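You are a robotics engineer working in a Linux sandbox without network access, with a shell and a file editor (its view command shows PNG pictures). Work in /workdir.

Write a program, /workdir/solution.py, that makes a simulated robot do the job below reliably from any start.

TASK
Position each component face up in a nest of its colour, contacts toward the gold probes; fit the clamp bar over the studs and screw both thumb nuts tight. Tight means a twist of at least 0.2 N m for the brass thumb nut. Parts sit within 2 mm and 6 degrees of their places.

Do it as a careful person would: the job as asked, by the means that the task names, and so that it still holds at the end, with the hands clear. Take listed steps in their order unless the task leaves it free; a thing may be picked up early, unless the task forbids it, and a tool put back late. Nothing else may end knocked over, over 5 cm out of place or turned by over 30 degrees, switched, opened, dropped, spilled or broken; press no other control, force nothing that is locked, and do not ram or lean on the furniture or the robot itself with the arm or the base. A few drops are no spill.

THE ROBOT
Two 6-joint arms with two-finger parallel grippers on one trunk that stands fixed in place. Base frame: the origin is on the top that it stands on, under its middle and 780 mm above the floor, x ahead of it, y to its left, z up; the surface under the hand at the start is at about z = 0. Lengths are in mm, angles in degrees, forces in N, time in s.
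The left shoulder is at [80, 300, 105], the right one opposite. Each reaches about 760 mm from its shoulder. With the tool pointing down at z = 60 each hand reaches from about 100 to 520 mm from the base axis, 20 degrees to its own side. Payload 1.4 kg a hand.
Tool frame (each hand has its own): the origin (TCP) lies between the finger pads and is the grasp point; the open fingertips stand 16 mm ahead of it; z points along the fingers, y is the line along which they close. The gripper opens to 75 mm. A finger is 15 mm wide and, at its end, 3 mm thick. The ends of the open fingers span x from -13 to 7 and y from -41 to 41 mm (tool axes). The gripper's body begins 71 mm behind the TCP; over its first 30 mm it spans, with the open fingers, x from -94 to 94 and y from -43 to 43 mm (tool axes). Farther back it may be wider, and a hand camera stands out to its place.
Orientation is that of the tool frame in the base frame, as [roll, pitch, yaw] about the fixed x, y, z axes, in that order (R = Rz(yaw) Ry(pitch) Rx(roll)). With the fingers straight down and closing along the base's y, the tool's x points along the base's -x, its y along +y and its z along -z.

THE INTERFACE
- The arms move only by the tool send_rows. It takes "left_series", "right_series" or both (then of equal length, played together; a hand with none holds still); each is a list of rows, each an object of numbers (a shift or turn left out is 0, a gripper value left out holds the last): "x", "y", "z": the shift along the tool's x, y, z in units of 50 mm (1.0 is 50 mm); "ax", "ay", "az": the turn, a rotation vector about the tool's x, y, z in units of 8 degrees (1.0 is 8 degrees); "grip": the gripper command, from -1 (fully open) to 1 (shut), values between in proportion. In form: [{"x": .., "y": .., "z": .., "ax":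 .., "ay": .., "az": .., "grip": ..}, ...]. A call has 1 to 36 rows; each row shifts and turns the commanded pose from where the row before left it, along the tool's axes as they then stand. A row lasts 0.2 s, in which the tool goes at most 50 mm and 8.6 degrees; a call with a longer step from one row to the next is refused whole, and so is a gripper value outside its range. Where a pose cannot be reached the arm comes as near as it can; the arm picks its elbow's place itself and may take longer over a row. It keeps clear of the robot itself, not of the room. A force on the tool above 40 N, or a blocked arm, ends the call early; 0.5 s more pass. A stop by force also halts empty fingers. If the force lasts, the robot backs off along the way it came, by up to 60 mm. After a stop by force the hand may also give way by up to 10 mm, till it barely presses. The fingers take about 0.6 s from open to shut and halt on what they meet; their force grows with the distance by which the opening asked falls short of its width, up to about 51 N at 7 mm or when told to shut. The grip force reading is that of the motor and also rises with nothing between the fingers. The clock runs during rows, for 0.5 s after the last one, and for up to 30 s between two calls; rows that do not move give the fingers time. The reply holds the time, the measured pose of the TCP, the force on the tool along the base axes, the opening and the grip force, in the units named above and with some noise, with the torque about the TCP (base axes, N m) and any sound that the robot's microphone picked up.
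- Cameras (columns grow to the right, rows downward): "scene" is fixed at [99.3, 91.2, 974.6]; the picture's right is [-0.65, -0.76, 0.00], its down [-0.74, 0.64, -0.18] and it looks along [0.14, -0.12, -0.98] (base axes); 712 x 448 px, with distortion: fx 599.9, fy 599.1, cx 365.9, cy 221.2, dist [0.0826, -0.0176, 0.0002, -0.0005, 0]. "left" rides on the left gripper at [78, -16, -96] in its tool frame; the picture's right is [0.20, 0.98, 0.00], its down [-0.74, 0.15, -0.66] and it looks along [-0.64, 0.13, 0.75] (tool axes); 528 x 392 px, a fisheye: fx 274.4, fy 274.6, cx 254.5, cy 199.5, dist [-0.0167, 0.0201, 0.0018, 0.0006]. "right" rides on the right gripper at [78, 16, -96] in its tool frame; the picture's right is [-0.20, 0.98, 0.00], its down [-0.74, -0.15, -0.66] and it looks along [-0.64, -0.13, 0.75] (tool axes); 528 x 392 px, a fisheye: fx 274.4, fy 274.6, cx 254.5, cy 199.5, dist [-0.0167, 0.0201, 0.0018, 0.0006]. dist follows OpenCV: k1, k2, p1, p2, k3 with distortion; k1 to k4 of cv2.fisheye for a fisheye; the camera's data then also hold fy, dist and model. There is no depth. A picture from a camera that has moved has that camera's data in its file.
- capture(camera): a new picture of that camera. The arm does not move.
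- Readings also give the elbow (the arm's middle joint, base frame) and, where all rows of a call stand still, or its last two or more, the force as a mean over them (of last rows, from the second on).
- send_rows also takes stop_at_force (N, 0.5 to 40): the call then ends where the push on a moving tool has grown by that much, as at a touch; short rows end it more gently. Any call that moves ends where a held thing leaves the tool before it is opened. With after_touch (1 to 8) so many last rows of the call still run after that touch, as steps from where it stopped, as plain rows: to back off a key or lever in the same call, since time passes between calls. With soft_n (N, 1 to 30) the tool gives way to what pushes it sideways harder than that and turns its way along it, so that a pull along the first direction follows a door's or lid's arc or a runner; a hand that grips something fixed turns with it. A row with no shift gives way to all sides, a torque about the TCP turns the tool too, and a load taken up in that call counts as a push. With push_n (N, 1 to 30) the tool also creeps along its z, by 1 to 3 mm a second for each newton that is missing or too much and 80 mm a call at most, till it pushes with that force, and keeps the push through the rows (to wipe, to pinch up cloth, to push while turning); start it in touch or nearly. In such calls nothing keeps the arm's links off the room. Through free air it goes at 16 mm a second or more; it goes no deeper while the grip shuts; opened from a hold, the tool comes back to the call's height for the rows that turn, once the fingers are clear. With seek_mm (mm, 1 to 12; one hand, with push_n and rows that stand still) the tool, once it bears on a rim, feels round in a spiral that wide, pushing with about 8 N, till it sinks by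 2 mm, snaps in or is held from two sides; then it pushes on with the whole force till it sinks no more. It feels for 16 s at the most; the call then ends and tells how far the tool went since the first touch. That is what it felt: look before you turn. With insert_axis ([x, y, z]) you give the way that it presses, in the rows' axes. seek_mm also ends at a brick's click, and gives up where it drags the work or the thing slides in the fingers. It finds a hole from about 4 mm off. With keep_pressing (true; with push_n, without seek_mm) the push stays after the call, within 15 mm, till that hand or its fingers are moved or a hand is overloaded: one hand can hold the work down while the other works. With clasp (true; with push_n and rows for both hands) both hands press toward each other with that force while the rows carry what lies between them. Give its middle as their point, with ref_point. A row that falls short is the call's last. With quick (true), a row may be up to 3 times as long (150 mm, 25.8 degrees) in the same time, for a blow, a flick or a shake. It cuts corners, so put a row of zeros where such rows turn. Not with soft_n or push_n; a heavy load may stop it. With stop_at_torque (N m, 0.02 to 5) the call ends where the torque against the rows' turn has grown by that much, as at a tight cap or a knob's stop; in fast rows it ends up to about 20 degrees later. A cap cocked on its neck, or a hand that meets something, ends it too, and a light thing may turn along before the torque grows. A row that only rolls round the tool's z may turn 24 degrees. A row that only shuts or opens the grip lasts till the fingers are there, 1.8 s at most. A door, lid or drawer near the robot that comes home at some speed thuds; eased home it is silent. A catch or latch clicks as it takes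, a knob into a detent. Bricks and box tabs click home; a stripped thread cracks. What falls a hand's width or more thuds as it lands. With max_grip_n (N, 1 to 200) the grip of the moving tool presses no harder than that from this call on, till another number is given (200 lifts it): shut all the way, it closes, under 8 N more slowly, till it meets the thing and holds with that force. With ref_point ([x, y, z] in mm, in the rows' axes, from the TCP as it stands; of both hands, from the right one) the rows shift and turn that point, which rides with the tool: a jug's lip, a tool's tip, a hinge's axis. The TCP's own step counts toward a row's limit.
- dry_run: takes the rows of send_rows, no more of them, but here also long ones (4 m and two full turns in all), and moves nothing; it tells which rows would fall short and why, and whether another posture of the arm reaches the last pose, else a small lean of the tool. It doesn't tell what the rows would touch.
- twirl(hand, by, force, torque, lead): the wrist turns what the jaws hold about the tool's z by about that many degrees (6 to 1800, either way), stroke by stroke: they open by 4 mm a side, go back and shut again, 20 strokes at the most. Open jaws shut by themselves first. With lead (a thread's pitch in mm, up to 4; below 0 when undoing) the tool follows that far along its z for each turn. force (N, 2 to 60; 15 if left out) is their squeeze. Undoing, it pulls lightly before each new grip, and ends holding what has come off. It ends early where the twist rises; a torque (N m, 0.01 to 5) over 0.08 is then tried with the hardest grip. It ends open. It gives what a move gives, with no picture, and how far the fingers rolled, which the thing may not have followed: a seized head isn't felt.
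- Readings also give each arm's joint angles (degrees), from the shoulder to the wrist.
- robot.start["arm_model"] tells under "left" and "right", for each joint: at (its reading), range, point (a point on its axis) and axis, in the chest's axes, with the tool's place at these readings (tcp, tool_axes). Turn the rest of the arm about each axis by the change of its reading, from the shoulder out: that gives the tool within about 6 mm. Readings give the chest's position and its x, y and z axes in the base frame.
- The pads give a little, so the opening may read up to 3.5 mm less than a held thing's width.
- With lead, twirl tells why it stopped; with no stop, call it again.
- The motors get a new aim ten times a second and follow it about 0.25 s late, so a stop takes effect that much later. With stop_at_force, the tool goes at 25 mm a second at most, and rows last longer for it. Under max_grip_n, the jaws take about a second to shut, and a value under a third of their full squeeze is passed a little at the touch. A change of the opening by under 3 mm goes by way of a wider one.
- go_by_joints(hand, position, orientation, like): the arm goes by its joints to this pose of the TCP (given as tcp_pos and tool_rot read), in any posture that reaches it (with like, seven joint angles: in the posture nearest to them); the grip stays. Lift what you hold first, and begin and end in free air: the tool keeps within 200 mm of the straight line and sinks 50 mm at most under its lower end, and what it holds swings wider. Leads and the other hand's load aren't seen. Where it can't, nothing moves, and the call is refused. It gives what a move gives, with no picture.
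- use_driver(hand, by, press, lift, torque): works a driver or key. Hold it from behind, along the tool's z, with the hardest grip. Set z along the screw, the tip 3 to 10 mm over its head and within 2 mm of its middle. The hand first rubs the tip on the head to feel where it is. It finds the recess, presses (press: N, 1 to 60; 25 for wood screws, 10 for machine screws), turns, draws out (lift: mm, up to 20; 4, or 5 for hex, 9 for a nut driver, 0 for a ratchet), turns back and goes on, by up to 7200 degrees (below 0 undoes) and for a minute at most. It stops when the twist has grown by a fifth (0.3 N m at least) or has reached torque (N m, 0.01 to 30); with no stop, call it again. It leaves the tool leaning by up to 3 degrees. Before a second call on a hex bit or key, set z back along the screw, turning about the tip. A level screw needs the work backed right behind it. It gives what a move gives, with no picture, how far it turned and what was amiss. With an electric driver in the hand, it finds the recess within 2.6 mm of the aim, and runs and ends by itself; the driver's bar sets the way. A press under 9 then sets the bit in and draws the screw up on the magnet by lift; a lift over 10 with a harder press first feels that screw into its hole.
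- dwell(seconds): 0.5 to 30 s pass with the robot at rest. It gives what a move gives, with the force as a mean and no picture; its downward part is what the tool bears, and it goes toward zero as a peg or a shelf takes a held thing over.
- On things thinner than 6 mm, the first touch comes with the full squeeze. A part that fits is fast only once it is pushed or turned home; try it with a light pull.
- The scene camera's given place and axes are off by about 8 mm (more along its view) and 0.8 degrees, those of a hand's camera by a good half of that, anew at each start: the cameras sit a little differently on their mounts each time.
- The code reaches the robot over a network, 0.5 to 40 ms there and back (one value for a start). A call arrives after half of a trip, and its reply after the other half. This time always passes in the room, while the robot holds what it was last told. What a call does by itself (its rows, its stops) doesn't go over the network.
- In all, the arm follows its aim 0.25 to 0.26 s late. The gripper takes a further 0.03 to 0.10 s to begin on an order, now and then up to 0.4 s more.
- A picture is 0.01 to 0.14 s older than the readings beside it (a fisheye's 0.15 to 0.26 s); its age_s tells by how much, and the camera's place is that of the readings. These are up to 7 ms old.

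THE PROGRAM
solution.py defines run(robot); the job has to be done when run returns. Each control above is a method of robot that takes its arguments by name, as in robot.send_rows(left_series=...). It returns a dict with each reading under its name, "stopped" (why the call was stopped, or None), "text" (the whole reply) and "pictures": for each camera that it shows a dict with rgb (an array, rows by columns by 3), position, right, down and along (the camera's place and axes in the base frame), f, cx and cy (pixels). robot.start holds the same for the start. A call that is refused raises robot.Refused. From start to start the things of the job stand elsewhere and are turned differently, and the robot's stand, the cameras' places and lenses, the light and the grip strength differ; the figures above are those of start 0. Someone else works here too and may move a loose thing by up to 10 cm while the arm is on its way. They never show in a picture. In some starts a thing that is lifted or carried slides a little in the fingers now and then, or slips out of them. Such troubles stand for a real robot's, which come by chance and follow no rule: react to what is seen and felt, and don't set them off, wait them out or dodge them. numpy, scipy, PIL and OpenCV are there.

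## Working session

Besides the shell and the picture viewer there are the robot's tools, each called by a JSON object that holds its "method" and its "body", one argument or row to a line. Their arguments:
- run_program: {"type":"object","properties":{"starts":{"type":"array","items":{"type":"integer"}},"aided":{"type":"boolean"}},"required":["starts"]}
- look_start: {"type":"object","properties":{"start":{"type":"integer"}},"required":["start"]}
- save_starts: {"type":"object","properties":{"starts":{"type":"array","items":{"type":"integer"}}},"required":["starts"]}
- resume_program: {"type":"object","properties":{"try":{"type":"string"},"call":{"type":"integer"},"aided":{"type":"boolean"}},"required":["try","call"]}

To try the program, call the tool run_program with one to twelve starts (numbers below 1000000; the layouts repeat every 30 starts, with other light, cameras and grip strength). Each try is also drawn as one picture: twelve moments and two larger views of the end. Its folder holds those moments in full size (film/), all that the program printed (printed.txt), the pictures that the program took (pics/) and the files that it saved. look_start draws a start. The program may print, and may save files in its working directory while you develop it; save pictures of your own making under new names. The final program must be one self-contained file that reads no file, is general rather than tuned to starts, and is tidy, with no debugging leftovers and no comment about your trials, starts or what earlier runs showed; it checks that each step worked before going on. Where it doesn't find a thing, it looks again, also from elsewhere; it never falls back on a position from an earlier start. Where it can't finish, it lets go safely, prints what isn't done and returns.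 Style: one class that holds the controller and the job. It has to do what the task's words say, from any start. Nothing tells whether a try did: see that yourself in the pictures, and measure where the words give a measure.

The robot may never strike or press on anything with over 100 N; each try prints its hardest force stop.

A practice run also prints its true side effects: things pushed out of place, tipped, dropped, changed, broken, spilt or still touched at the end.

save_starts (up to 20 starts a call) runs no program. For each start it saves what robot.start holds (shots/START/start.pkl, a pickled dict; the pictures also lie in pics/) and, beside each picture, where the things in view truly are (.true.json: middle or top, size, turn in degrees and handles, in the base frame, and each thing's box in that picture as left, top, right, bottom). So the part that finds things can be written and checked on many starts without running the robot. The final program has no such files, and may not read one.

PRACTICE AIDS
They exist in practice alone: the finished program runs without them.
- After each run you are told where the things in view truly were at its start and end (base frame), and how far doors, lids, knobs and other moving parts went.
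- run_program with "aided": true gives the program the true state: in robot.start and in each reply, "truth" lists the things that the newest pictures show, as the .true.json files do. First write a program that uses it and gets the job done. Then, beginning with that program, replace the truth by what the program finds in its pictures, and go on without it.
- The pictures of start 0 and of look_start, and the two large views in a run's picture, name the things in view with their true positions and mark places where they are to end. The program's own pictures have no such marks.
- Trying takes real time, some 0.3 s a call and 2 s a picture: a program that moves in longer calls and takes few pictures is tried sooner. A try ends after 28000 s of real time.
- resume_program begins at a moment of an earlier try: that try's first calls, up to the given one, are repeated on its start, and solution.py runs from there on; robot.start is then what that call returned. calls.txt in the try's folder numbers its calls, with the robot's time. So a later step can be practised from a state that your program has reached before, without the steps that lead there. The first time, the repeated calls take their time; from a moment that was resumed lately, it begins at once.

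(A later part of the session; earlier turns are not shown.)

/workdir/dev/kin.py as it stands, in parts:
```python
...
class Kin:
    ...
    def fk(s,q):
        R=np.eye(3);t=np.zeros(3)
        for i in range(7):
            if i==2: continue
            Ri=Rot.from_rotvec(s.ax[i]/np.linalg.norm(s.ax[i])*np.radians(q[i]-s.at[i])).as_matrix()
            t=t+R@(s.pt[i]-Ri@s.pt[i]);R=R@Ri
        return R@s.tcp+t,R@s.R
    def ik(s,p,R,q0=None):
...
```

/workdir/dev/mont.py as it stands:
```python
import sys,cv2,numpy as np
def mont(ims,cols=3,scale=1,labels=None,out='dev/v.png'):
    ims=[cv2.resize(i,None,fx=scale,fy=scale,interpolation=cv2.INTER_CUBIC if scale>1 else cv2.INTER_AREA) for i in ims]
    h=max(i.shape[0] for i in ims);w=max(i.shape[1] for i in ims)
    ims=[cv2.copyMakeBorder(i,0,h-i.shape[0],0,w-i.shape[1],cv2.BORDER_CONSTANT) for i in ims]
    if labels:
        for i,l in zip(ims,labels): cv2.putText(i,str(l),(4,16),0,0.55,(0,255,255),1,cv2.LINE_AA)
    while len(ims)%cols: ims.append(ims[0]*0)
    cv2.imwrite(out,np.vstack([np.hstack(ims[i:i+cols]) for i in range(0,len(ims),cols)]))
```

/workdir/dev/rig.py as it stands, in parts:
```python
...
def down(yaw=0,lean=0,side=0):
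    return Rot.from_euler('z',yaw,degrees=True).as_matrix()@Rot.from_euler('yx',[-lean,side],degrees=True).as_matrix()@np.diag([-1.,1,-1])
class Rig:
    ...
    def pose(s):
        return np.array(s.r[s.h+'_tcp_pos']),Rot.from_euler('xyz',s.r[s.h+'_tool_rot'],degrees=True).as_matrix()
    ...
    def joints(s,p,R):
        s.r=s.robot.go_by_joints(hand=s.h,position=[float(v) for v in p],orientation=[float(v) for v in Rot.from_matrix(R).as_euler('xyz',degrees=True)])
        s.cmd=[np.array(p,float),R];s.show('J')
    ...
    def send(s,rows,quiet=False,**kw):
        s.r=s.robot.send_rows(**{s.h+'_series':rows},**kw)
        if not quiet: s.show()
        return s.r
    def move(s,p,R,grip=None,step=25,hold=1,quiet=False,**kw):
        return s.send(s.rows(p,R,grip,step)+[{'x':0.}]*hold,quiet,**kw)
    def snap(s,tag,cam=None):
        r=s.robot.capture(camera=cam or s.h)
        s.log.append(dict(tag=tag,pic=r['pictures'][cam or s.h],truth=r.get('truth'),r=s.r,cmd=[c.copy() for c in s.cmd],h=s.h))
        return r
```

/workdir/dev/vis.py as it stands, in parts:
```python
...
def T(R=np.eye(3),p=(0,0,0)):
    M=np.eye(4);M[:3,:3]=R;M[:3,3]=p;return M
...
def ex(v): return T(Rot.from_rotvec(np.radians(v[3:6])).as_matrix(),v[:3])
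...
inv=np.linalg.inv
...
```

View /workdir/dev/v.png

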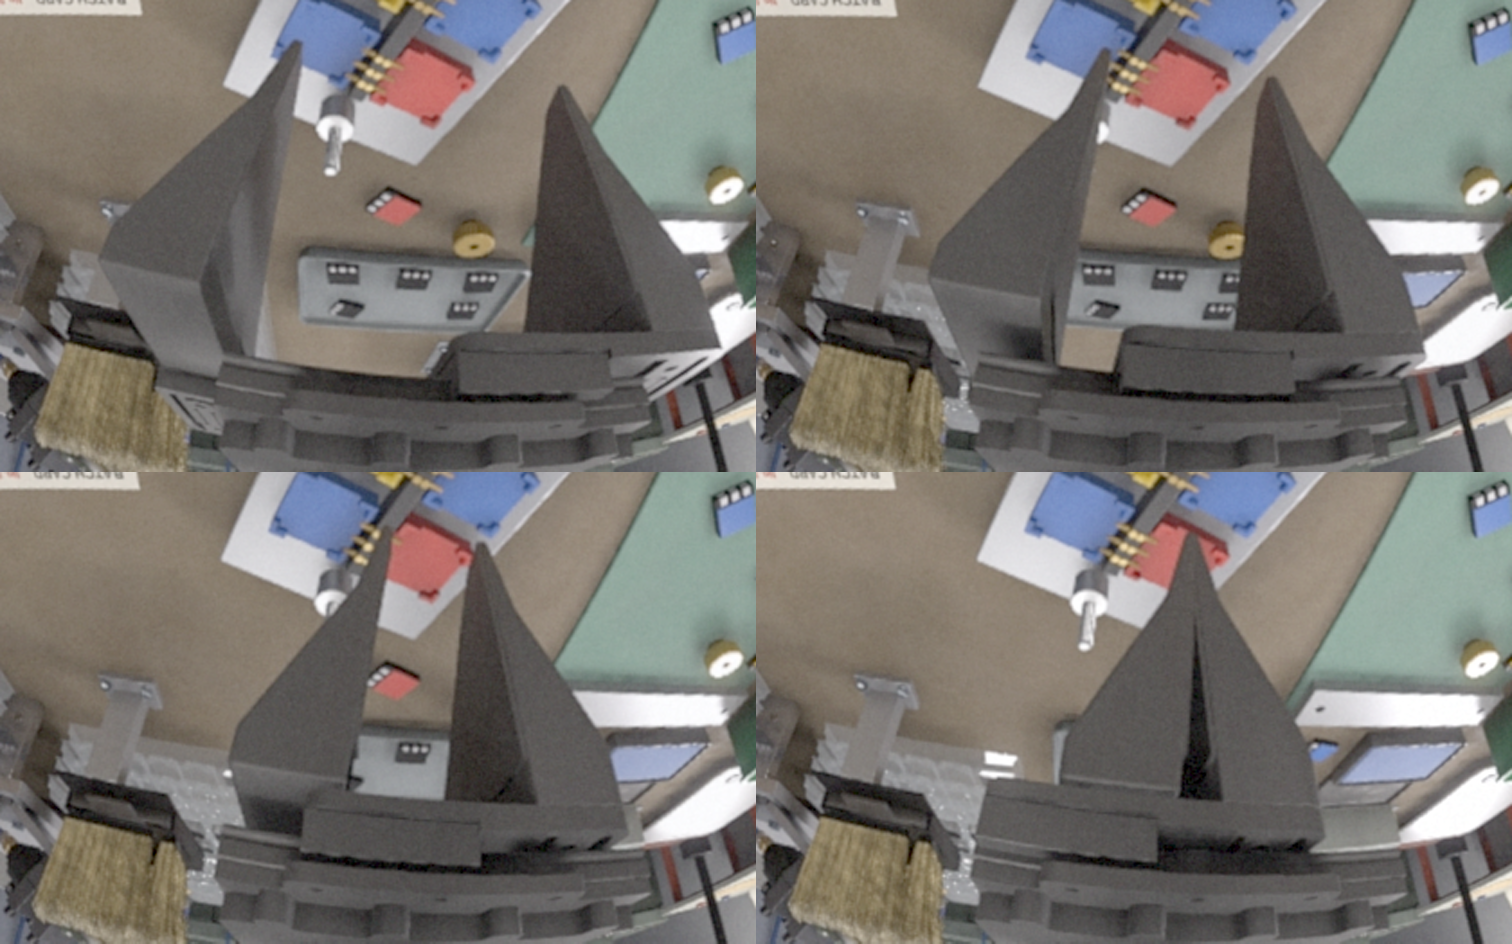

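View /workdir/runs/004_start16/film.png

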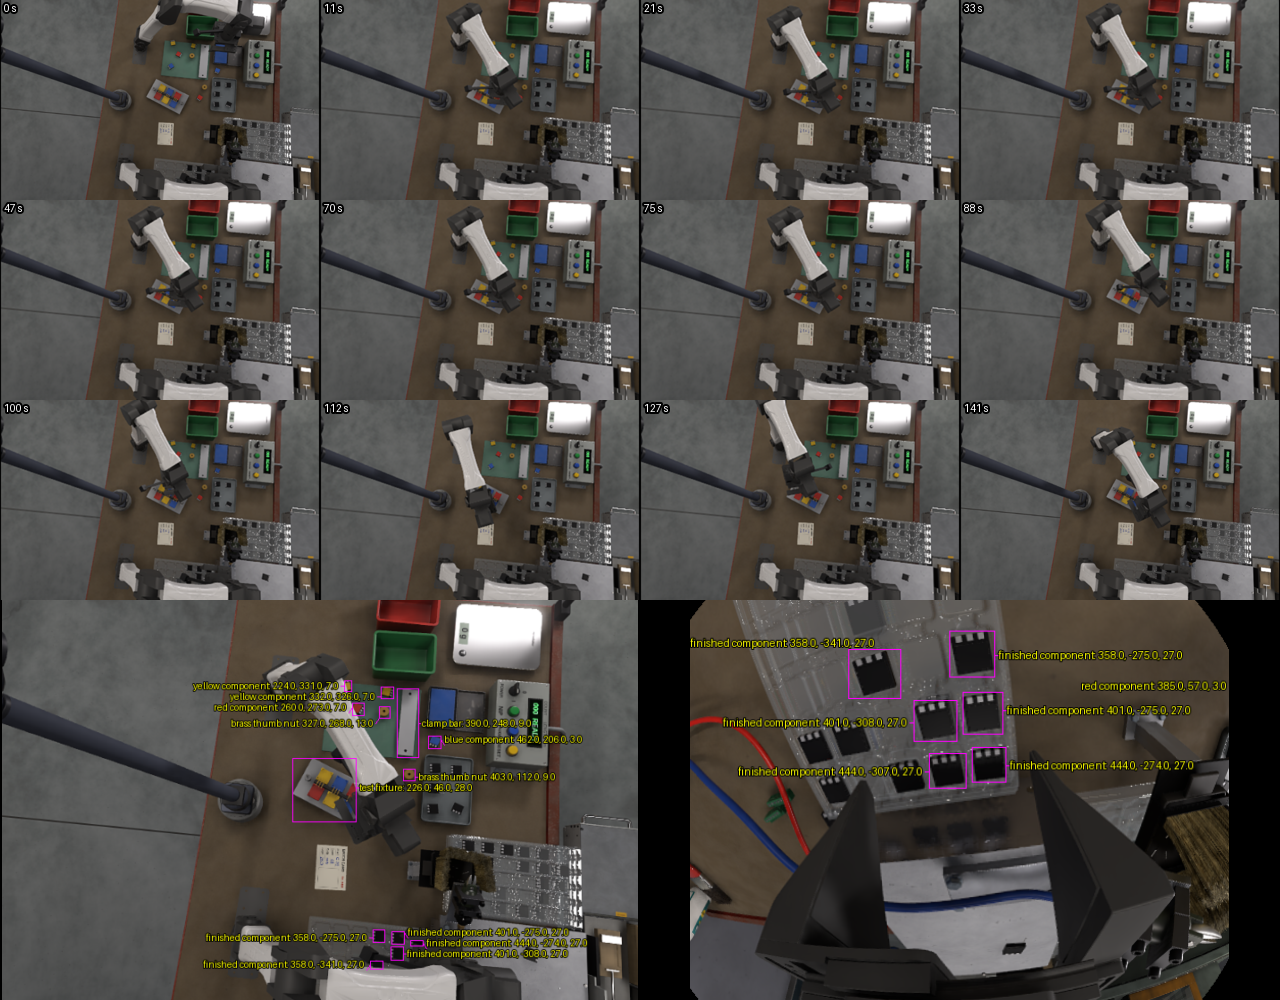

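```bash
cd /workdir/dev && cat > v1.py <<'EOF'
from vis import *
from kin import Kin
V=pickle.load(open('views2.pkl','rb'))
for st in (5,2,16):
    W=[e for e in V if e['st']==st];K=Kin(W[0]['arm'],np.array([0,0,105.]))
    X0=ex(np.array([78.22,-16.11,-96.55,-34.36,-27.95,74.71]))
    A=[];B=[];C=[]
    for e in W:
        p,R=K.fk(e['q']);A.append(e['Tr'][:3,3]-p);B.append((e['C']@inv(X0))[:3,3]-p);C.append(e['r']['chest position'])
    A=np.array(A);B=np.array(B);print(A.mean(0),A.std(0),B.mean(0),B.std(0),(A-B).std(0),np.std(C,0));print((A-B)[:9].T)
EOF
python3 v1.py
cd /workdir && cat > solution.py <<'EOF'
import sys
sys.path.insert(0,'/workdir/dev')
from rig import *
def run(robot):
    sys.stdout=open('out.txt','w')
    g=Rig(robot);h=Rig(robot,'right')
    g.joints(*g.pose())
    g.move([300,300,120],down(0))
    g.move([280,140,100],down(0))
    rng=np.random.default_rng(1)
    def approach(p,R,amp,n,hold):
        q,_=g.K.ik(p,R,np.array(g.r['left_joint angles']))
        q2,_=g.K.ik(p+[0,0,6],R,q)
        dq=np.sign(q2-q+[1,0,0,0,0,1,1])*np.array([.6,.6,0,.7,1.2,1.2,1.2])*amp
        rows=[]
        for f in [1]+list(np.linspace(1,0,n+1)):
            pp,RR=g.K.fk(q+dq*f);rows+=g.rows(pp,Rot.from_matrix(RR).as_matrix())
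        g.send(rows+[{'x':0.}]*hold,quiet=True)
    for amp,n,hold in ((1.5,3,0),(1.5,6,0),(2.5,5,1),(1,4,0)):
      for k in range(2):
        tgt=np.array([280,140,100])+rng.uniform(-40,40,3)*[1,1,.2];R=down(rng.uniform(-100,40))
        g.move(tgt,R,quiet=True);print('servo',amp,n,hold)
        p=tgt.copy();Rc=R
        for i in range(6):
            approach(p,Rc,amp,n,hold);pp,RR=g.pose();print('   ',pp-tgt,np.degrees(Rot.from_matrix(RR@R.T).as_rotvec()))
            if i<2: p=p+tgt-pp;Rc=R@RR.T@Rc
    g.move([200,40,100],down(-40));g.move([160,-10,60],down(0),grip=.3,hold=3)
    h.r=g.r
    h.move([250,-250,110],down(20));h.move([200,-140,100],down(90,20));h.move([160,-90,45],down(90,40));h.snap('side')
    g.move([160,-10,60],down(-90),grip=.3,hold=3);h.snap('back')
    h.move([200,-140,100],down(90,20));h.move([250,-250,110],down(20))
    g.move([170,100,80],down(-60),grip=1);g.move([195,100,28],down(-60),hold=2);g.snap('p')
    for x in range(200,236,4): g.move([x,100,28],down(-60),hold=2)
    g.move([195,100,28],down(-60),hold=2);g.snap('p')
    for z in range(26,2,-2): g.move([190,100,z],down(-60),hold=2)
    g.move([190,100,40],down(-60),hold=2)
    g.move([190,100,0],down(-60),step=4,stop_at_force=4);print(g.r['text'])
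    g.send([{'x':0.}]*3)
    pickle.dump(dict(log=g.log+h.log,start=robot.start),open('log.pkl','wb'));sys.stdout.flush()
EOF
```

```text
[ 0.02 -0.12  0.01] [0.22 0.15 0.25] [0.35 0.13 0.05] [0.24 0.17 0.25] [0.19 0.17 0.17] [0. 0. 0.]
[[-0.36 -0.42 -0.42 -0.41 -0.41 -0.29 -0.27 -0.41 -0.66]
 [-0.36 -0.14 -0.05 -0.13 -0.02 -0.08 -0.3  -0.2  -0.24]
 [-0.05 -0.02  0.07 -0.02 -0.02  0.01 -0.15 -0.27 -0.14]]
[ 0.04 -0.09 -0.01] [0.15 0.15 0.2 ] [ 0.51 -0.23  0.02] [0.19 0.22 0.21] [0.21 0.17 0.15] [0. 0. 0.]
[[-0.47 -0.35 -0.47 -0.46 -0.71 -0.72 -0.62 -0.65 -0.79]
 [-0.    0.25  0.43  0.37  0.44 -0.    0.21  0.24  0.05]
 [ 0.27  0.02 -0.12 -0.11 -0.17  0.07 -0.2  -0.02 -0.25]]
[-0.01 -0.01 -0.02] [0.19 0.24 0.22] [-0.39  0.31 -0.07] [0.24 0.27 0.22] [0.14 0.15 0.15] [0. 0. 0.]
[[ 0.51  0.44  0.32  0.34  0.33  0.42  0.13  0.48  0.53]
 [-0.38 -0.36 -0.23 -0.16 -0.26 -0.55 -0.28 -0.59 -0.26]
 [-0.06 -0.05  0.    0.01  0.    0.36  0.29 -0.2   0.04]]
```

{"method": "run_program", "body": {
  "starts": [5],
  "aided": true
}}

```text
start 5: the program ran to its end; ended at 157 s after 98 calls; force stops 0; side effects: none; picture: runs/005_start5/film.png
truly, at the start (base frame, mm): test fixture middle [278.0, 140.0, 28.0], turned 96.0 degrees; red component middle [274.0, 287.0, 7.0], turned 166.0 degrees; blue component middle [243.0, 405.0, 7.0], turned 142.0 degrees; yellow component middle [210.0, 346.0, 7.0], turned 73.0 degrees; blue component middle [390.0, 218.0, 3.0], turned -38.0 degrees; yellow component middle [238.0, 489.0, 3.0], turned -131.0 degrees; red component middle [380.0, 152.0, 3.0], turned -81.0 degrees; clamp bar middle [390.0, 348.0, 9.0], turned -90.0 degrees; brass thumb nut middle [335.0, 427.0, 13.0], turned 2.0 degrees; brass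 thumb nut middle [327.0, 314.0, 13.0], turned -90.0 degrees; air hose middle [439.0, -333.0, 82.0]; finished component middle [401.0, -307.0, 27.0], turned -90.0 degrees; finished component middle [401.0, -274.0, 27.0], turned -91.0 degrees; finished component middle [444.0, -306.0, 27.0], turned -91.0 degrees; finished component middle [358.0, -241.0, 27.0], turned -88.0 degrees; finished component middle [444.0, -240.0, 27.0], turned -88.0 degrees
truly, at the end (base frame, mm): test fixture middle [278.0, 140.0, 28.0], turned 96.0 degrees; red component middle [274.0, 287.0, 7.0], turned 166.0 degrees; blue component middle [243.0, 405.0, 7.0], turned 142.0 degrees; yellow component middle [210.0, 346.0, 7.0], turned 73.0 degrees; blue component middle [390.0, 218.0, 3.0], turned -38.0 degrees; yellow component middle [238.0, 489.0, 3.0], turned -131.0 degrees; red component middle [380.0, 152.0, 3.0], turned -81.0 degrees; clamp bar middle [390.0, 348.0, 9.0], turned -90.0 degrees; brass thumb nut middle [335.0, 427.0, 13.0], turned 2.0 degrees; brass thumb nut middle [327.0, 314.0, 13.0], turned -90.0 degrees; finished component middle [315.0, -241.0, 10.0], turned -89.0 degrees; upper front blister tray middle [337.0, -241.0, 26.0], turned -90.0 degrees; blister tray middle [337.0, -241.0, 9.0], turned -90.0 degrees; finished component middle [358.0, -241.0, 27.0], turned -88.0 degrees; batch card middle [235.0, -35.0, 0.0], turned -87.0 degrees; hex key middle [225.0, -440.0, 3.0], turned -75.0 degrees
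```

```bash
cd /workdir && sed 's/ q \[[^]]*\]//' runs/005_start5/out.txt | grep -v '^right_\|^chest' | cut -c1-220; python3 -c "
import pickle,sys
sys.path.insert(0,'dev')
from mont import *
L=pickle.load(open('runs/005_start5/log.pkl','rb'))['log']
mont([(255*(e['pic']['rgb'][110:350,160:400,::-1]/255)**.55).astype(np.uint8) for e in L[-2:]],2,3)
"
```

```text
J t 0.7 cmd [188.  628.3 116.6] err [0.1 0.  0. ] [-0.   0.1 -0. ] F [-0.2, -0.4, 0.0] [0.01, -0.02, 0.02] 75.0 0.0 None
 t 4.2 cmd [300. 300. 120.] err [-0.1 -1.7 -0.4] [-0.5 -0.1 -0. ] F [0.4, 0.7, -0.2] [-0.04, 0.04, -0.01] 75.0 0.0 None
 t 6.4 cmd [280. 140. 100.] err [-1.9  0.3 -0.5] [-0.4  0.5  0. ] F [-1.1, 1.6, -0.1] [0.0, 0.0, -0.01] 75.0 0.0 None
servo 1.5 3 0
    [-0.05 -1.24  1.69] [ 0.38 -0.59  0.29]
    [ 0.05 -0.24 -1.11] [-0.22  0.34 -0.21]
    [0.05 0.56 0.19] [-0.08 -0.05  0.09]
    [0.35 1.36 0.99] [ 0.14 -0.03 -0.21]
    [-0.35  0.96 -0.01] [ 0.34  0.22 -0.11]
    [-0.25  0.56  0.39] [ 0.06  0.28 -0.01]
servo 1.5 3 0
    [-0.55 -0.67  0.86] [ 0.3  -0.41  0.11]
    [ 0.45 -0.67  0.16] [-0.28 -0.01  0.11]
    [-0.75 -1.27  0.06] [ 0.14  0.01 -0.19]
    [0.75 0.33 0.76] [-0.    0.   -0.09]
    [0.25 0.13 0.76] [ 0.22 -0.2   0.01]
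    [0.35 0.53 0.56] [ 0.15 -0.14 -0.19]
servo 1.5 6 0
    [-0.07 -0.6   2.04] [ 0.24 -0.44 -0.04]
    [ 0.43 -0.4  -0.36] [0.04 0.09 0.36]
    [-0.17 -0.2   0.24] [ 0.1  -0.27 -0.24]
    [-0.47 -0.1   1.34] [ 0.1  -0.27 -0.24]
    [ 1.13 -0.5   1.64] [-0.17 -0.36 -0.04]
    [0.73 0.4  0.84] [-0.08 -0.18 -0.34]
servo 1.5 6 0
    [ 0.22 -0.77  2.95] [ 0.17 -0.62  0.31]
    [-0.38 -0.17  0.25] [0.14 0.02 0.11]
    [ 0.42  0.23 -0.75] [-0.02  0.14 -0.39]
    [ 1.12  0.53 -0.85] [-0.12  0.34 -0.09]
    [ 1.32  0.63 -1.75] [ 0.06  0.08 -0.39]
    [ 1.22  0.23 -2.55] [ 0.28  0.04 -0.09]
servo 2.5 5 1
    [ 0.98 -0.65  1.04] [ 0.36 -0.49  0.38]
    [-0.32  0.45  0.04] [-0.18 -0.09 -0.12]
    [0.68 0.35 0.04] [ 0.22  0.22 -0.12]
    [ 0.18 -1.75  0.94] [ 0.13 -0.04  0.18]
    [0.28 0.25 0.74] [ 0.18  0.09 -0.02]
    [ 0.38  0.15 -0.26] [ 0.09  0.04 -0.22]
servo 2.5 5 1
    [ 0.67 -0.23 -0.56] [ 0.51 -0.49  0.4 ]
    [-0.03 -0.93  1.74] [-0.02 -0.14 -0.2 ]
    [0.27 1.07 0.14] [-0.22 -0.04 -0.1 ]
    [-0.03  0.37  0.24] [-0.26  0.18  0.1 ]
    [0.07 0.67 0.24] [0.  0.  0.3]
    [ 0.07  0.27 -0.16] [-0.1 -0.2  0.3]
servo 1 4 0
    [-0.13 -0.28  2.34] [ 0.33 -0.39  0.53]
    [ 0.77 -0.28  0.54] [-0.13 -0.18 -0.06]
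    [ 0.17  0.12 -1.36] [ 0.   -0.   -0.26]
    [-0.33  0.52 -0.96] [ 0.18  0.1  -0.06]
    [ 0.07  0.12 -0.86] [-0.05  0.09 -0.06]
    [-0.33  0.22 -1.16] [ 0.14 -0.04  0.14]
servo 1 4 0
    [-0.35 -0.79  1.64] [ 0.27 -0.57  0.28]
    [ 0.45 -0.79 -0.96] [-0.3  -0.03 -0.12]
    [0.25 1.11 0.64] [0.36 0.34 0.38]
    [0.55 0.21 0.54] [ 0.41 -0.06  0.18]
    [0.75 0.51 0.54] [ 0.18  0.22 -0.02]
    [ 1.05 -0.29  1.94] [0.19 0.12 0.08]
 t 114.9 cmd [200.  40. 100.] err [ 1.3 -1.5  0.6] [-0.2  -0.09  0.3 ] F [-0.4, 0.4, -0.3] [-0.02, -0.01, -0.03] 75.0 0.0 None
 t 117.0 cmd [160. -10.  60.] err [ 2.5 -2.6  3.4] [-0.  -0.2 -0.2] F [0.1, -0.2, 0.8] [0.0, 0.0, -0.04] 26.0 0.1 None
 t 119.2 cmd [ 250. -250.  110.] err [ 1.3 -0.1 -0.3] [ 0.15  0.16 -0.2 ] F [-2.5, -1.4, -0.8] [-0.01, -0.03, -0.04] 75.0 0.0 None
 t 121.1 cmd [ 200. -140.  100.] err [ 20.6 -45.6   3. ] [ -7.52   4.83 -27.85] F [4.2, 1.8, 0.1] [-0.08, 0.09, -0.04] 75.0 0.0 None
 t 122.4 cmd [160. -90.  45.] err [ 47.1 -51.5  14.3] [-11.63   5.8  -27.2 ] F [0.4, 1.1, 1.0] [0.02, 0.02, -0.02] 75.0 0.1 None
 t 123.1 cmd [160. -10.  60.] err [ 2.1 -1.9  1.6] [-0.08 -0.08 90.  ] F [0.8, -0.5, 0.2] [0.04, 0.03, 0.01] 26.0 0.2 None
 t 124.2 cmd [ 200. -140.  100.] err [ 14.7 -29.3 -10.4] [ -2.48   4.19 -27.35] F [-2.5, 0.2, -1.4] [0.0, -0.02, -0.02] 75.0 0.1 None
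 t 127.0 cmd [ 250. -250.  110.] err [-39.1 -37.8  -5.7] [ -2.11   3.42 -27.04] F [0.6, 1.2, 0.6] [-0.01, 0.0, 0.0] 75.0 0.1 None
 t 128.7 cmd [170. 100.  80.] err [-117.2 -101.4   -1. ] [-0.06 -0.21 90.1 ] F [0.1, 2.3, -1.4] [-0.04, 0.03, -0.05] 0.0 44.5 None
 t 129.4 cmd [195. 100.  28.] err [-142.6  -95.9   39.1] [ 0.24 -0.41 90.2 ] F [0.4, -1.6, 0.8] [0.0, -0.02, -0.01] 0.0 44.7 None
 t 130.5 cmd [200. 100.  28.] err [-147.9  -90.3   37.8] [ 0.32 -0.54 90.3 ] F [0.0, -0.9, 0.2] [-0.01, 0.02, 0.0] 0.0 44.3 None
 t 131.6 cmd [204. 100.  28.] err [-152.2  -86.7   37.5] [ 0.32 -0.54 90.3 ] F [0.3, -0.2, 0.7] [0.03, -0.01, 0.01] 0.0 44.1 None
 t 132.8 cmd [208. 100.  28.] err [-156.5  -83.3   38.4] [ 0.13 -0.38 90.3 ] F [-0.8, -1.6, -0.4] [-0.01, -0.01, -0.04] 0.0 44.6 None
 t 133.9 cmd [212. 100.  28.] err [-160.6  -78.8   38.1] [ 0.21 -0.52 90.3 ] F [-0.5, -1.2, -0.1] [0.03, -0.04, 0.04] 0.0 44.4 None
 t 135.0 cmd [216. 100.  28.] err [-165.1  -74.7   37.9] [ 0.24 -0.41 90.2 ] F [0.9, -1.0, -0.5] [-0.01, 0.01, -0.03] 0.0 45.1 None
 t 135.7 cmd [220. 100.  28.] err [-169.1  -74.6   37.9] [ 0.24 -0.41 90.2 ] F [0.7, -1.1, -0.8] [-0.01, 0.01, 0.02] 0.0 44.5 None
 t 136.4 cmd [224. 100.  28.] err [-173.1  -74.6   37.9] [ 0.24 -0.41 90.2 ] F [0.1, -1.7, 0.0] [0.01, -0.02, 0.01] 0.0 44.7 None
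 t 137.1 cmd [228. 100.  28.] err [-177.1  -74.6   37.9] [ 0.24 -0.41 90.2 ] F [-0.1, -1.3, 0.4] [-0.01, 0.01, 0.01] 0.0 44.6 None
 t 137.8 cmd [232. 100.  28.] err [-181.1  -74.6   37.9] [ 0.24 -0.41 90.2 ] F [0.4, -1.2, 0.3] [0.0, -0.01, 0.03] 0.0 44.7 None
 t 139.1 cmd [195. 100.  28.] err [-143.3 -107.9   38.9] [ 0.07 -0.59 90.2 ] F [0.3, 0.7, -0.7] [0.01, -0.02, -0.01] 0.0 44.3 None
 t 139.9 cmd [190. 100.  26.] err [-138.3 -109.2   39.7] [ 0.18 -0.62 90.2 ] F [0.9, 3.3, -1.0] [0.06, 0.0, -0.04] 0.0 44.9 None
 t 141.0 cmd [190. 100.  24.] err [-138.2 -109.2   41.7] [ 0.18 -0.62 90.2 ] F [0.6, 0.9, 0.2] [0.03, -0.02, -0.02] 0.0 44.6 None
 t 142.1 cmd [190. 100.  22.] err [-138.2 -109.2   43.8] [ 0.18 -0.62 90.2 ] F [0.6, 0.8, -1.5] [0.03, -0.05, -0.04] 0.0 44.5 None
 t 143.2 cmd [190. 100.  20.] err [-138.3 -109.3   45.8] [ 0.18 -0.62 90.2 ] F [-0.9, 1.0, -0.4] [0.01, -0.02, 0.0] 0.0 44.7 None
 t 144.3 cmd [190. 100.  18.] err [-138.3 -109.3   47.8] [ 0.18 -0.62 90.2 ] F [-0.7, 1.6, 0.1] [-0.04, 0.04, -0.02] 0.0 44.5 None
 t 145.4 cmd [190. 100.  16.] err [-138.3 -109.4   49.8] [ 0.18 -0.62 90.2 ] F [0.3, 1.3, -0.5] [-0.01, 0.01, -0.01] 0.0 44.9 None
 t 146.6 cmd [190. 100.  14.] err [-138.3 -109.4   51.8] [ 0.18 -0.62 90.2 ] F [0.4, 2.7, -0.7] [0.04, 0.0, -0.01] 0.0 44.9 None
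 t 147.7 cmd [190. 100.  12.] err [-138.3 -109.5   53.9] [ 0.18 -0.62 90.2 ] F [1.1, 1.5, -1.1] [0.0, 0.01, 0.02] 0.0 44.3 None
 t 148.8 cmd [190. 100.  10.] err [-138.3 -109.5   55.9] [ 0.18 -0.62 90.2 ] F [0.8, 1.7, -0.6] [-0.02, 0.0, -0.03] 0.0 44.2 None
 t 149.9 cmd [190. 100.   8.] err [-138.3 -109.5   57.9] [ 0.18 -0.62 90.2 ] F [0.3, 0.7, -0.1] [0.02, 0.03, -0.01] 0.0 44.9 None
 t 151.0 cmd [190. 100.   6.] err [-138.3 -109.6   59.9] [ 0.18 -0.62 90.2 ] F [0.6, 1.5, -1.1] [0.01, 0.03, -0.04] 0.0 44.4 None
 t 152.1 cmd [190. 100.   4.] err [-138.3 -109.6   61.9] [ 0.18 -0.62 90.2 ] F [0.4, 1.0, -1.2] [0.02, 0.02, -0.01] 0.0 44.1 None
 t 153.4 cmd [190. 100.  40.] err [-138.6 -111.3   57.7] [ 0.26 -0.76 90.1 ] F [0.1, -0.1, -0.5] [0.0, 0.02, -0.01] 0.0 44.5 None
 t 155.9 cmd [190. 100.   0.] err [-138.3 -112.2   69.3] [-0.19 -0.29 90.2 ] F [-0.2, -0.2, 2.0] [0.04, -0.03, 0.02] 0.0 44.0 None
time: 155.9
left_tcp_pos: [51.7, -12.2, 69.3]
left_tool_rot: [-179.9, 0.3, -149.8]
left_ft_force: [-0.2, -0.2, 2.0]
left_ft_torque: [0.04, -0.03, 0.02]
left_gripper_width: 0.0
left_finger_force: 44.0
left_joint angles: [84.4, 5.7, 0.0, 111.4, 63.0, 90.4, 114.6]
left_elbow: [64.2, 254.1, 368.0]
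left hand out of reach, approached as far as the arm can: row 10 (row 10: the arm would meet the robot's body; short by 4.0 mm and 0.0 degrees)
left joints allow a turn about the tool's z of: [20.0, 0.0]
 t 157.1 cmd [190. 100.   0.] err [-138.3 -112.2   69.3] [-0.19 -0.29 90.2 ] F [-1.3, -1.1, 1.5] [0.07, -0.03, 0.02] 0.0 44.8 None
```

View /workdir/dev/v.png

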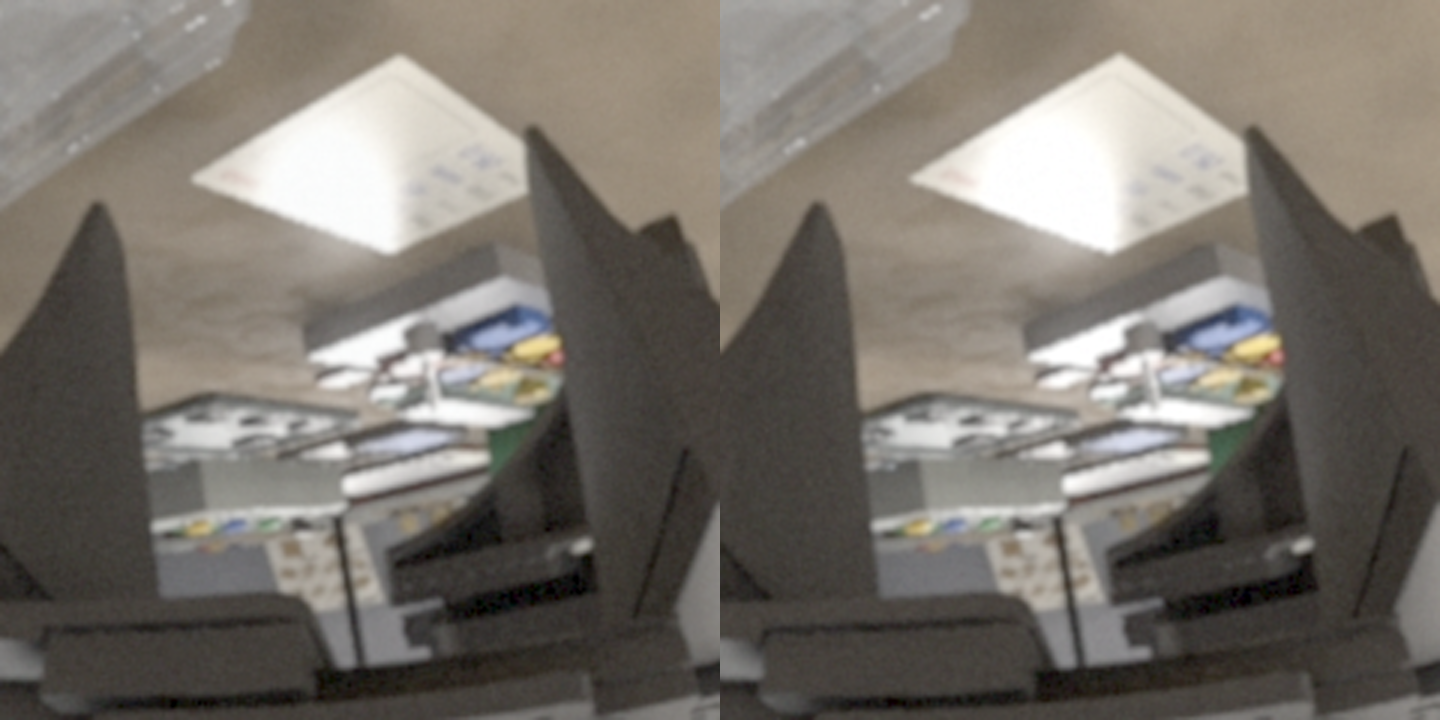

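```bash
cd /workdir && for s in 2 16; do sed -n '52,70p' runs/004_start$s/printed.txt | grep -v ^dith | sed 's/ q \[[^]]*\]//; s/cmd \[[^]]*\]//; s/F \[.*\]//' ; done
cat > solution.py <<'EOF'
import sys
sys.path.insert(0,'/workdir/dev')
from rig import *
def run(robot):
    sys.stdout=open('out.txt','w')
    g=Rig(robot)
    g.joints(*g.pose())
    g.move([300,300,120],down(0))
    g.move([380,300,80],down(0))
    rng=np.random.default_rng(1)
    D={}
    q0,_=g.K.ik(*g.cmd,np.array(g.r['left_joint angles']))
    def go(tag,qs):
        rows=[]
        for q in qs:
            pp,RR=g.K.fk(q0+q);rows+=g.rows(pp,Rot.from_matrix(RR).as_matrix())
        g.send(rows,quiet=True);D.setdefault(tag,[]).append((qs,g.r))
    one=np.array([1,1,0,1,1.5,1.5,1.5])
    for a in np.r_[np.arange(0,1.2,.05),np.arange(1.2,-.6,-.05)]: go('ramp',[one*a])
    for i in range(25): go('dither',[one*a for a in (.8,-.65,.5,-.4,.3,-.2,.1,0)])
    for a in np.r_[np.arange(.1,.9,.05),np.arange(-.1,-.9,-.05)]: go('pulse',[one*a,one*0])
    for i in range(15): go('zero',[one*0]*5)
    for i in range(15): go('rep',[one*a for a in (1,1,0)])
    pickle.dump(dict(D=D,q0=q0,start=robot.start),open('log.pkl','wb'))
    g.move([190,140,90],down(-50),grip=1);g.move([195,140,30],down(-50),hold=2)
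    for x in range(204,236,4): g.move([x,140,30],down(-50),hold=2)
    g.move([190,140,30],down(-50),hold=2)
    for z in range(26,8,-2): g.move([190,140,z],down(-50),hold=2)
    g.move([190,140,40],down(-50),hold=2)
    g.move([190,140,0],down(-50),step=4,stop_at_force=4);print(g.r['text'])
    g.send([{'x':0.}]*3)
    sys.stdout.flush()
EOF
```

```text
 t 30.5  err [-0.75 -0.82  0.58] [-0.2  0.3 -0.2]  75.0 0.1 None
 t 35.4  err [-0.88 -0.34 -0.51] [-0.3  0.3 -0.1]  75.0 0.1 None
 t 40.2  err [-1.18 -0.11 -0.85] [-0.1  0.4 -0.2]  75.0 0.0 None
 t 45.1  err [-0.39 -0.74 -0.03] [-0.2  0.3 -0.1]  75.0 0.0 None
 t 49.9  err [0.27 0.06 0.14] [-0.2  0.4  0. ]  75.0 0.1 None
 t 54.8  err [ 0.35 -0.78  0.32] [-0.3  0.3 -0.1]  75.0 0.0 None
dwell t 58.3  err [ 0.35 -0.78  0.32] [-0.3  0.2 -0.1]  75.0 0.1 None
dwell t 68.8  err [ 0.45 -0.88  0.42] [-0.3  0.2 -0.1]  75.0 0.0 None
 t 70.3  err [ 0.45 -0.88  0.42] [-0.3  0.2 -0.1]  75.0 0.0 None
 t 72.1  err [ 0.75 -0.58  0.32] [-0.1  0.1 -0.2]  45.1 0.1 None
 t 73.8  err [1.05 0.02 0.22] [-0.2  0.1 -0.1]  29.9 0.0 None
 t 75.4  err [ 0.95 -0.08  0.22] [-0.2  0.1 -0.1]  24.0 0.0 None
 t 77.1  err [1.05 0.02 0.22] [-0.2  0.1 -0.1]  0.0 40.0 None
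 t 31.6  err [-0.83 -0.76 -0.46] [-0.4  0.5  0.1]  75.0 0.0 None
 t 36.5  err [-1.11 -1.27 -1.34] [-0.3  0.5  0. ]  75.0 0.1 None
 t 41.4  err [-1.07 -1.21 -1.21] [-0.3  0.5  0. ]  75.0 0.0 None
 t 46.2  err [ 0.48 -0.13 -0.39] [-0.3  0.4  0.2]  75.0 0.0 None
 t 51.1  err [-0.53 -0.93 -0.15] [-0.3  0.5  0. ]  75.0 0.2 None
 t 56.0  err [-0.08 -0.75 -0.11] [-0.3  0.5  0.1]  75.0 0.1 None
dwell t 59.5  err [-0.18 -0.75 -0.11] [-0.3  0.5  0.1]  75.0 0.0 None
dwell t 70.0  err [-0.28 -0.55 -0.31] [-0.3  0.5  0.1]  75.0 0.2 None
 t 71.6  err [-0.28 -0.55 -0.31] [-0.3  0.5  0.1]  75.0 0.0 None
 t 73.3  err [-0.38 -0.15 -0.81] [-0.3  0.5  0.2]  45.0 0.1 None
 t 75.1  err [-0.68  0.15 -1.61] [-0.2  0.5  0.2]  30.0 0.1 None
 t 76.7  err [-0.68  0.25 -1.51] [-0.2  0.5  0.2]  24.0 0.0 None
 t 78.5  err [-0.68  0.25 -1.51] [-0.2  0.5  0.2]  0.0 39.2 None
```

{"method": "run_program", "body": {
  "starts": [5]
}}

```text
start 5: the program ran to its end; ended at 200 s after 173 calls; force stops 0; side effects: none; picture: runs/006_start5/film.png
truly, at the start (base frame, mm): test fixture middle [278.0, 140.0, 28.0], turned 96.0 degrees; red component middle [274.0, 287.0, 7.0], turned 166.0 degrees; blue component middle [243.0, 405.0, 7.0], turned 142.0 degrees; yellow component middle [210.0, 346.0, 7.0], turned 73.0 degrees; blue component middle [390.0, 218.0, 3.0], turned -38.0 degrees; yellow component middle [238.0, 489.0, 3.0], turned -131.0 degrees; red component middle [380.0, 152.0, 3.0], turned -81.0 degrees; clamp bar middle [390.0, 348.0, 9.0], turned -90.0 degrees; brass thumb nut middle [335.0, 427.0, 13.0], turned 2.0 degrees; brass thumb nut middle [327.0, 314.0, 13.0], turned -90.0 degrees; air hose middle [439.0, -333.0, 82.0]; finished component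 middle [401.0, -307.0, 27.0], turned -90.0 degrees; finished component middle [401.0, -274.0, 27.0], turned -91.0 degrees; finished component middle [444.0, -306.0, 27.0], turned -91.0 degrees; finished component middle [358.0, -241.0, 27.0], turned -88.0 degrees; finished component middle [444.0, -240.0, 27.0], turned -88.0 degrees
truly, at the end (base frame, mm): test fixture middle [278.0, 140.0, 28.0], turned 96.0 degrees; red component middle [274.0, 287.0, 7.0], turned 166.0 degrees; blue component middle [243.0, 405.0, 7.0], turned 142.0 degrees; yellow component middle [210.0, 346.0, 7.0], turned 73.0 degrees; blue component middle [390.0, 218.0, 3.0], turned -38.0 degrees; yellow component middle [238.0, 489.0, 3.0], turned -131.0 degrees; red component middle [380.0, 152.0, 3.0], turned -81.0 degrees; clamp bar middle [390.0, 348.0, 9.0], turned -90.0 degrees; brass thumb nut middle [335.0, 427.0, 13.0], turned 2.0 degrees; brass thumb nut middle [327.0, 314.0, 13.0], turned -90.0 degrees; air hose middle [439.0, -333.0, 82.0]; finished component middle [401.0, -307.0, 27.0], turned -90.0 degrees; finished component middle [401.0, -274.0, 27.0], turned -91.0 degrees; finished component middle [444.0, -306.0, 27.0], turned -91.0 degrees; finished component middle [358.0, -241.0, 27.0], turned -88.0 degrees; finished component middle [444.0, -240.0, 27.0], turned -88.0 degrees
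```

```bash
cd /workdir && sed 's/ q \[[^]]*\]//' runs/006_start5/out.txt | grep -v '^right_\|^chest\|^left_' | cut -c1-220 | tail -n +5; cat > dev/v1.py <<'EOF'
from vis import *
import matplotlib; matplotlib.use('Agg')
import matplotlib.pyplot as plt
d=pickle.load(open('../runs/006_start5/log.pkl','rb'))
f,ax=plt.subplots(6,1,figsize=(14,10))
E=[e for v in d['D'].values() for e in v]
for a,j in zip(ax,(0,1,3,4,5,6)):
    a.plot([e[0][-1][j] for e in E],'k');a.plot([e[0][0][j] for e in E],'k:');a.plot([e[1]['left_joint angles'][j]-d['q0'][j] for e in E],'r.-');a.grid()
plt.tight_layout();plt.savefig('v.png',dpi=85)
EOF
cd dev; python3 v1.py
```

```text
 t 175.1 cmd [195. 140.  30.] err [-1.9 -2.   3.2] [-0.08 -0.06 -0.2 ] F [-0.4, -0.3, 0.3] [0.03, 0.02, 0.04] 0.0 39.8 None
 t 176.2 cmd [204. 140.  30.] err [-3.3  0.8  0.5] [ 0.31  0.26 -0.3 ] F [-1.1, 0.9, 0.2] [0.03, 0.02, 0.01] 0.0 39.2 None
 t 177.3 cmd [208. 140.  30.] err [-2.6  0.6  0.8] [ 0.23  0.19 -0.3 ] F [-2.0, 1.1, 0.2] [0.03, 0.02, -0.01] 0.0 39.3 None
 t 178.4 cmd [212. 140.  30.] err [-2.9  0.6  0.8] [ 0.23  0.19 -0.3 ] F [-1.3, 0.2, -0.5] [0.02, 0.03, -0.01] 0.0 39.4 None
 t 179.5 cmd [216. 140.  30.] err [-2.6  0.3  0.8] [ 0.23  0.19 -0.3 ] F [0.0, 0.8, 0.0] [-0.02, 0.01, -0.01] 0.0 39.7 None
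 t 180.7 cmd [220. 140.  30.] err [-2.9 -0.2  0.9] [ 0.23  0.19 -0.3 ] F [-1.4, 0.4, -0.7] [-0.02, -0.05, -0.01] 0.0 39.7 None
 t 181.8 cmd [224. 140.  30.] err [-6.4  0.   0.7] [ 0.28  0.76 -0.2 ] F [-3.1, 0.1, 0.2] [-0.01, -0.04, 0.04] 0.0 39.3 None
 t 182.9 cmd [228. 140.  30.] err [-9.6  0.5  1.2] [ 0.36  1.6  -0.19] F [-2.6, -0.2, -0.3] [0.01, 0.01, 0.01] 0.0 39.1 None
 t 184.0 cmd [232. 140.  30.] err [-12.6   0.6   1.7] [ 0.3   2.6  -0.17] F [-4.0, -0.5, 0.4] [0.01, -0.07, 0.0] 0.0 39.4 None
 t 185.3 cmd [190. 140.  30.] err [-0.8 -1.   1.6] [ 0.13  0.63 -0.4 ] F [-0.4, -0.4, 0.6] [-0.01, 0.03, -0.01] 0.0 39.2 None
 t 186.4 cmd [190. 140.  26.] err [-0.9 -0.8  2.4] [-0.1   0.44 -0.4 ] F [0.9, -0.7, 0.1] [-0.01, 0.05, 0.03] 0.0 39.6 None
 t 187.5 cmd [190. 140.  24.] err [-0.2 -0.7  2. ] [-0.19  0.23 -0.4 ] F [1.0, -0.6, 0.5] [-0.01, 0.01, -0.02] 0.0 39.5 None
 t 188.6 cmd [190. 140.  22.] err [ 0.  -1.4  3.1] [-0.35  0.1  -0.4 ] F [-0.5, 0.3, 0.4] [-0.04, 0.04, -0.02] 0.0 39.5 None
 t 189.8 cmd [190. 140.  20.] err [ 0.2 -1.7  3.6] [-0.35  0.1  -0.4 ] F [0.4, 0.1, 1.1] [0.01, 0.04, -0.03] 0.0 39.8 None
 t 190.9 cmd [190. 140.  18.] err [-0.2 -1.   3.2] [-0.35  0.1  -0.4 ] F [-0.5, -0.1, 1.0] [0.02, 0.04, 0.01] 0.0 39.9 None
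 t 192.0 cmd [190. 140.  16.] err [ 0.3 -1.1  2.9] [-0.42  0.04 -0.3 ] F [0.1, 0.0, 0.4] [-0.04, 0.01, -0.03] 0.0 39.3 None
 t 193.1 cmd [190. 140.  14.] err [-0.5 -0.6  3.3] [-0.35  0.1  -0.3 ] F [0.5, 0.5, 2.5] [-0.04, 0.02, -0.01] 0.0 39.4 None
 t 194.2 cmd [190. 140.  12.] err [-0.5 -0.7  5.2] [-0.35  0.1  -0.3 ] F [0.6, -0.7, 2.9] [-0.05, -0.02, -0.01] 0.0 39.2 None
 t 195.3 cmd [190. 140.  10.] err [-0.6 -0.9  7.1] [-0.42  0.04 -0.4 ] F [-0.3, 0.0, 5.7] [-0.08, 0.0, -0.01] 0.0 39.3 None
 t 196.6 cmd [190. 140.  40.] err [-0.7 -1.1 -2.3] [-0.04  0.36 -0.4 ] F [0.6, 1.3, -1.5] [-0.02, 0.02, -0.01] 0.0 39.9 None
 t 198.8 cmd [190. 140.   0.] err [-0.1 -1.8 17.7] [-0.41  0.18 -0.2 ] F [-0.4, -0.7, 0.7] [0.01, 0.01, 0.03] 0.0 39.5 stopped in row 8 (left hand): the force on the tool changed by as much as was asked; the commanded po
time: 198.8
left joints allow a turn about the tool's z of: [120.0, -120.0]
stopped in row 8 (left hand): the force on the tool changed by as much as was asked; the commanded pose now lies on the row's line, as far along as the tool got
 t 199.9 cmd [190. 140.   0.] err [ 0.7 -1.  17.6] [-0.09 -0.21 -0.2 ] F [0.7, -0.5, 0.2] [-0.02, 0.05, 0.0] 0.0 39.3 NoneTraceback (most recent call last):
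  File "/workdir/dev/v1.py", line 2, in <module>
    import matplotlib; matplotlib.use('Agg')
    ^^^^^^^^^^^^^^^^^
ModuleNotFoundError: No module named 'matplotlib'
```

```bash
cd /workdir/dev; cat > v1.py <<'EOF'
from vis import *
d=pickle.load(open('../runs/006_start5/log.pkl','rb'))
E=[e for v in d['D'].values() for e in v]
im=np.full((900,1200,3),255,np.uint8)
for k,j in enumerate((0,1,3,4,5,6)):
    y0=90+150*k
    for g in (-.5,0,.5): cv2.line(im,(0,int(y0-g*70)),(1200,int(y0-g*70)),(220,220,220))
    for v,col in (([e[0][-1][j] for e in E],(0,0,0)),([e[0][0][j] for e in E],(255,180,180)),([e[1]['left_joint angles'][j]-d['q0'][j] for e in E],(0,0,255))):
        cv2.polylines(im,[np.c_[np.arange(len(v))*8,y0-np.array(v)*70].astype(np.int32)],False,col,1,cv2.LINE_AA)
cv2.imwrite('v.png',im)
for k in ('dither','zero','rep'):
    P=np.array([e[1]['left_tcp_pos'] for e in d['D'][k]]);print(k,P.mean(0),P.std(0),np.diff(P,axis=0).std(0))
EOF
python3 v1.py
```

```text
dither [379.98 299.17  80.8 ] [0.5  0.42 0.56] [0.57 0.49 0.61]
zero [380.14 299.4   84.31] [0.11 0.07 0.16] [0.04 0.03 0.05]
rep [378.3  298.45  79.77] [0.68 0.41 0.78] [1.08 0.41 0.77]
```

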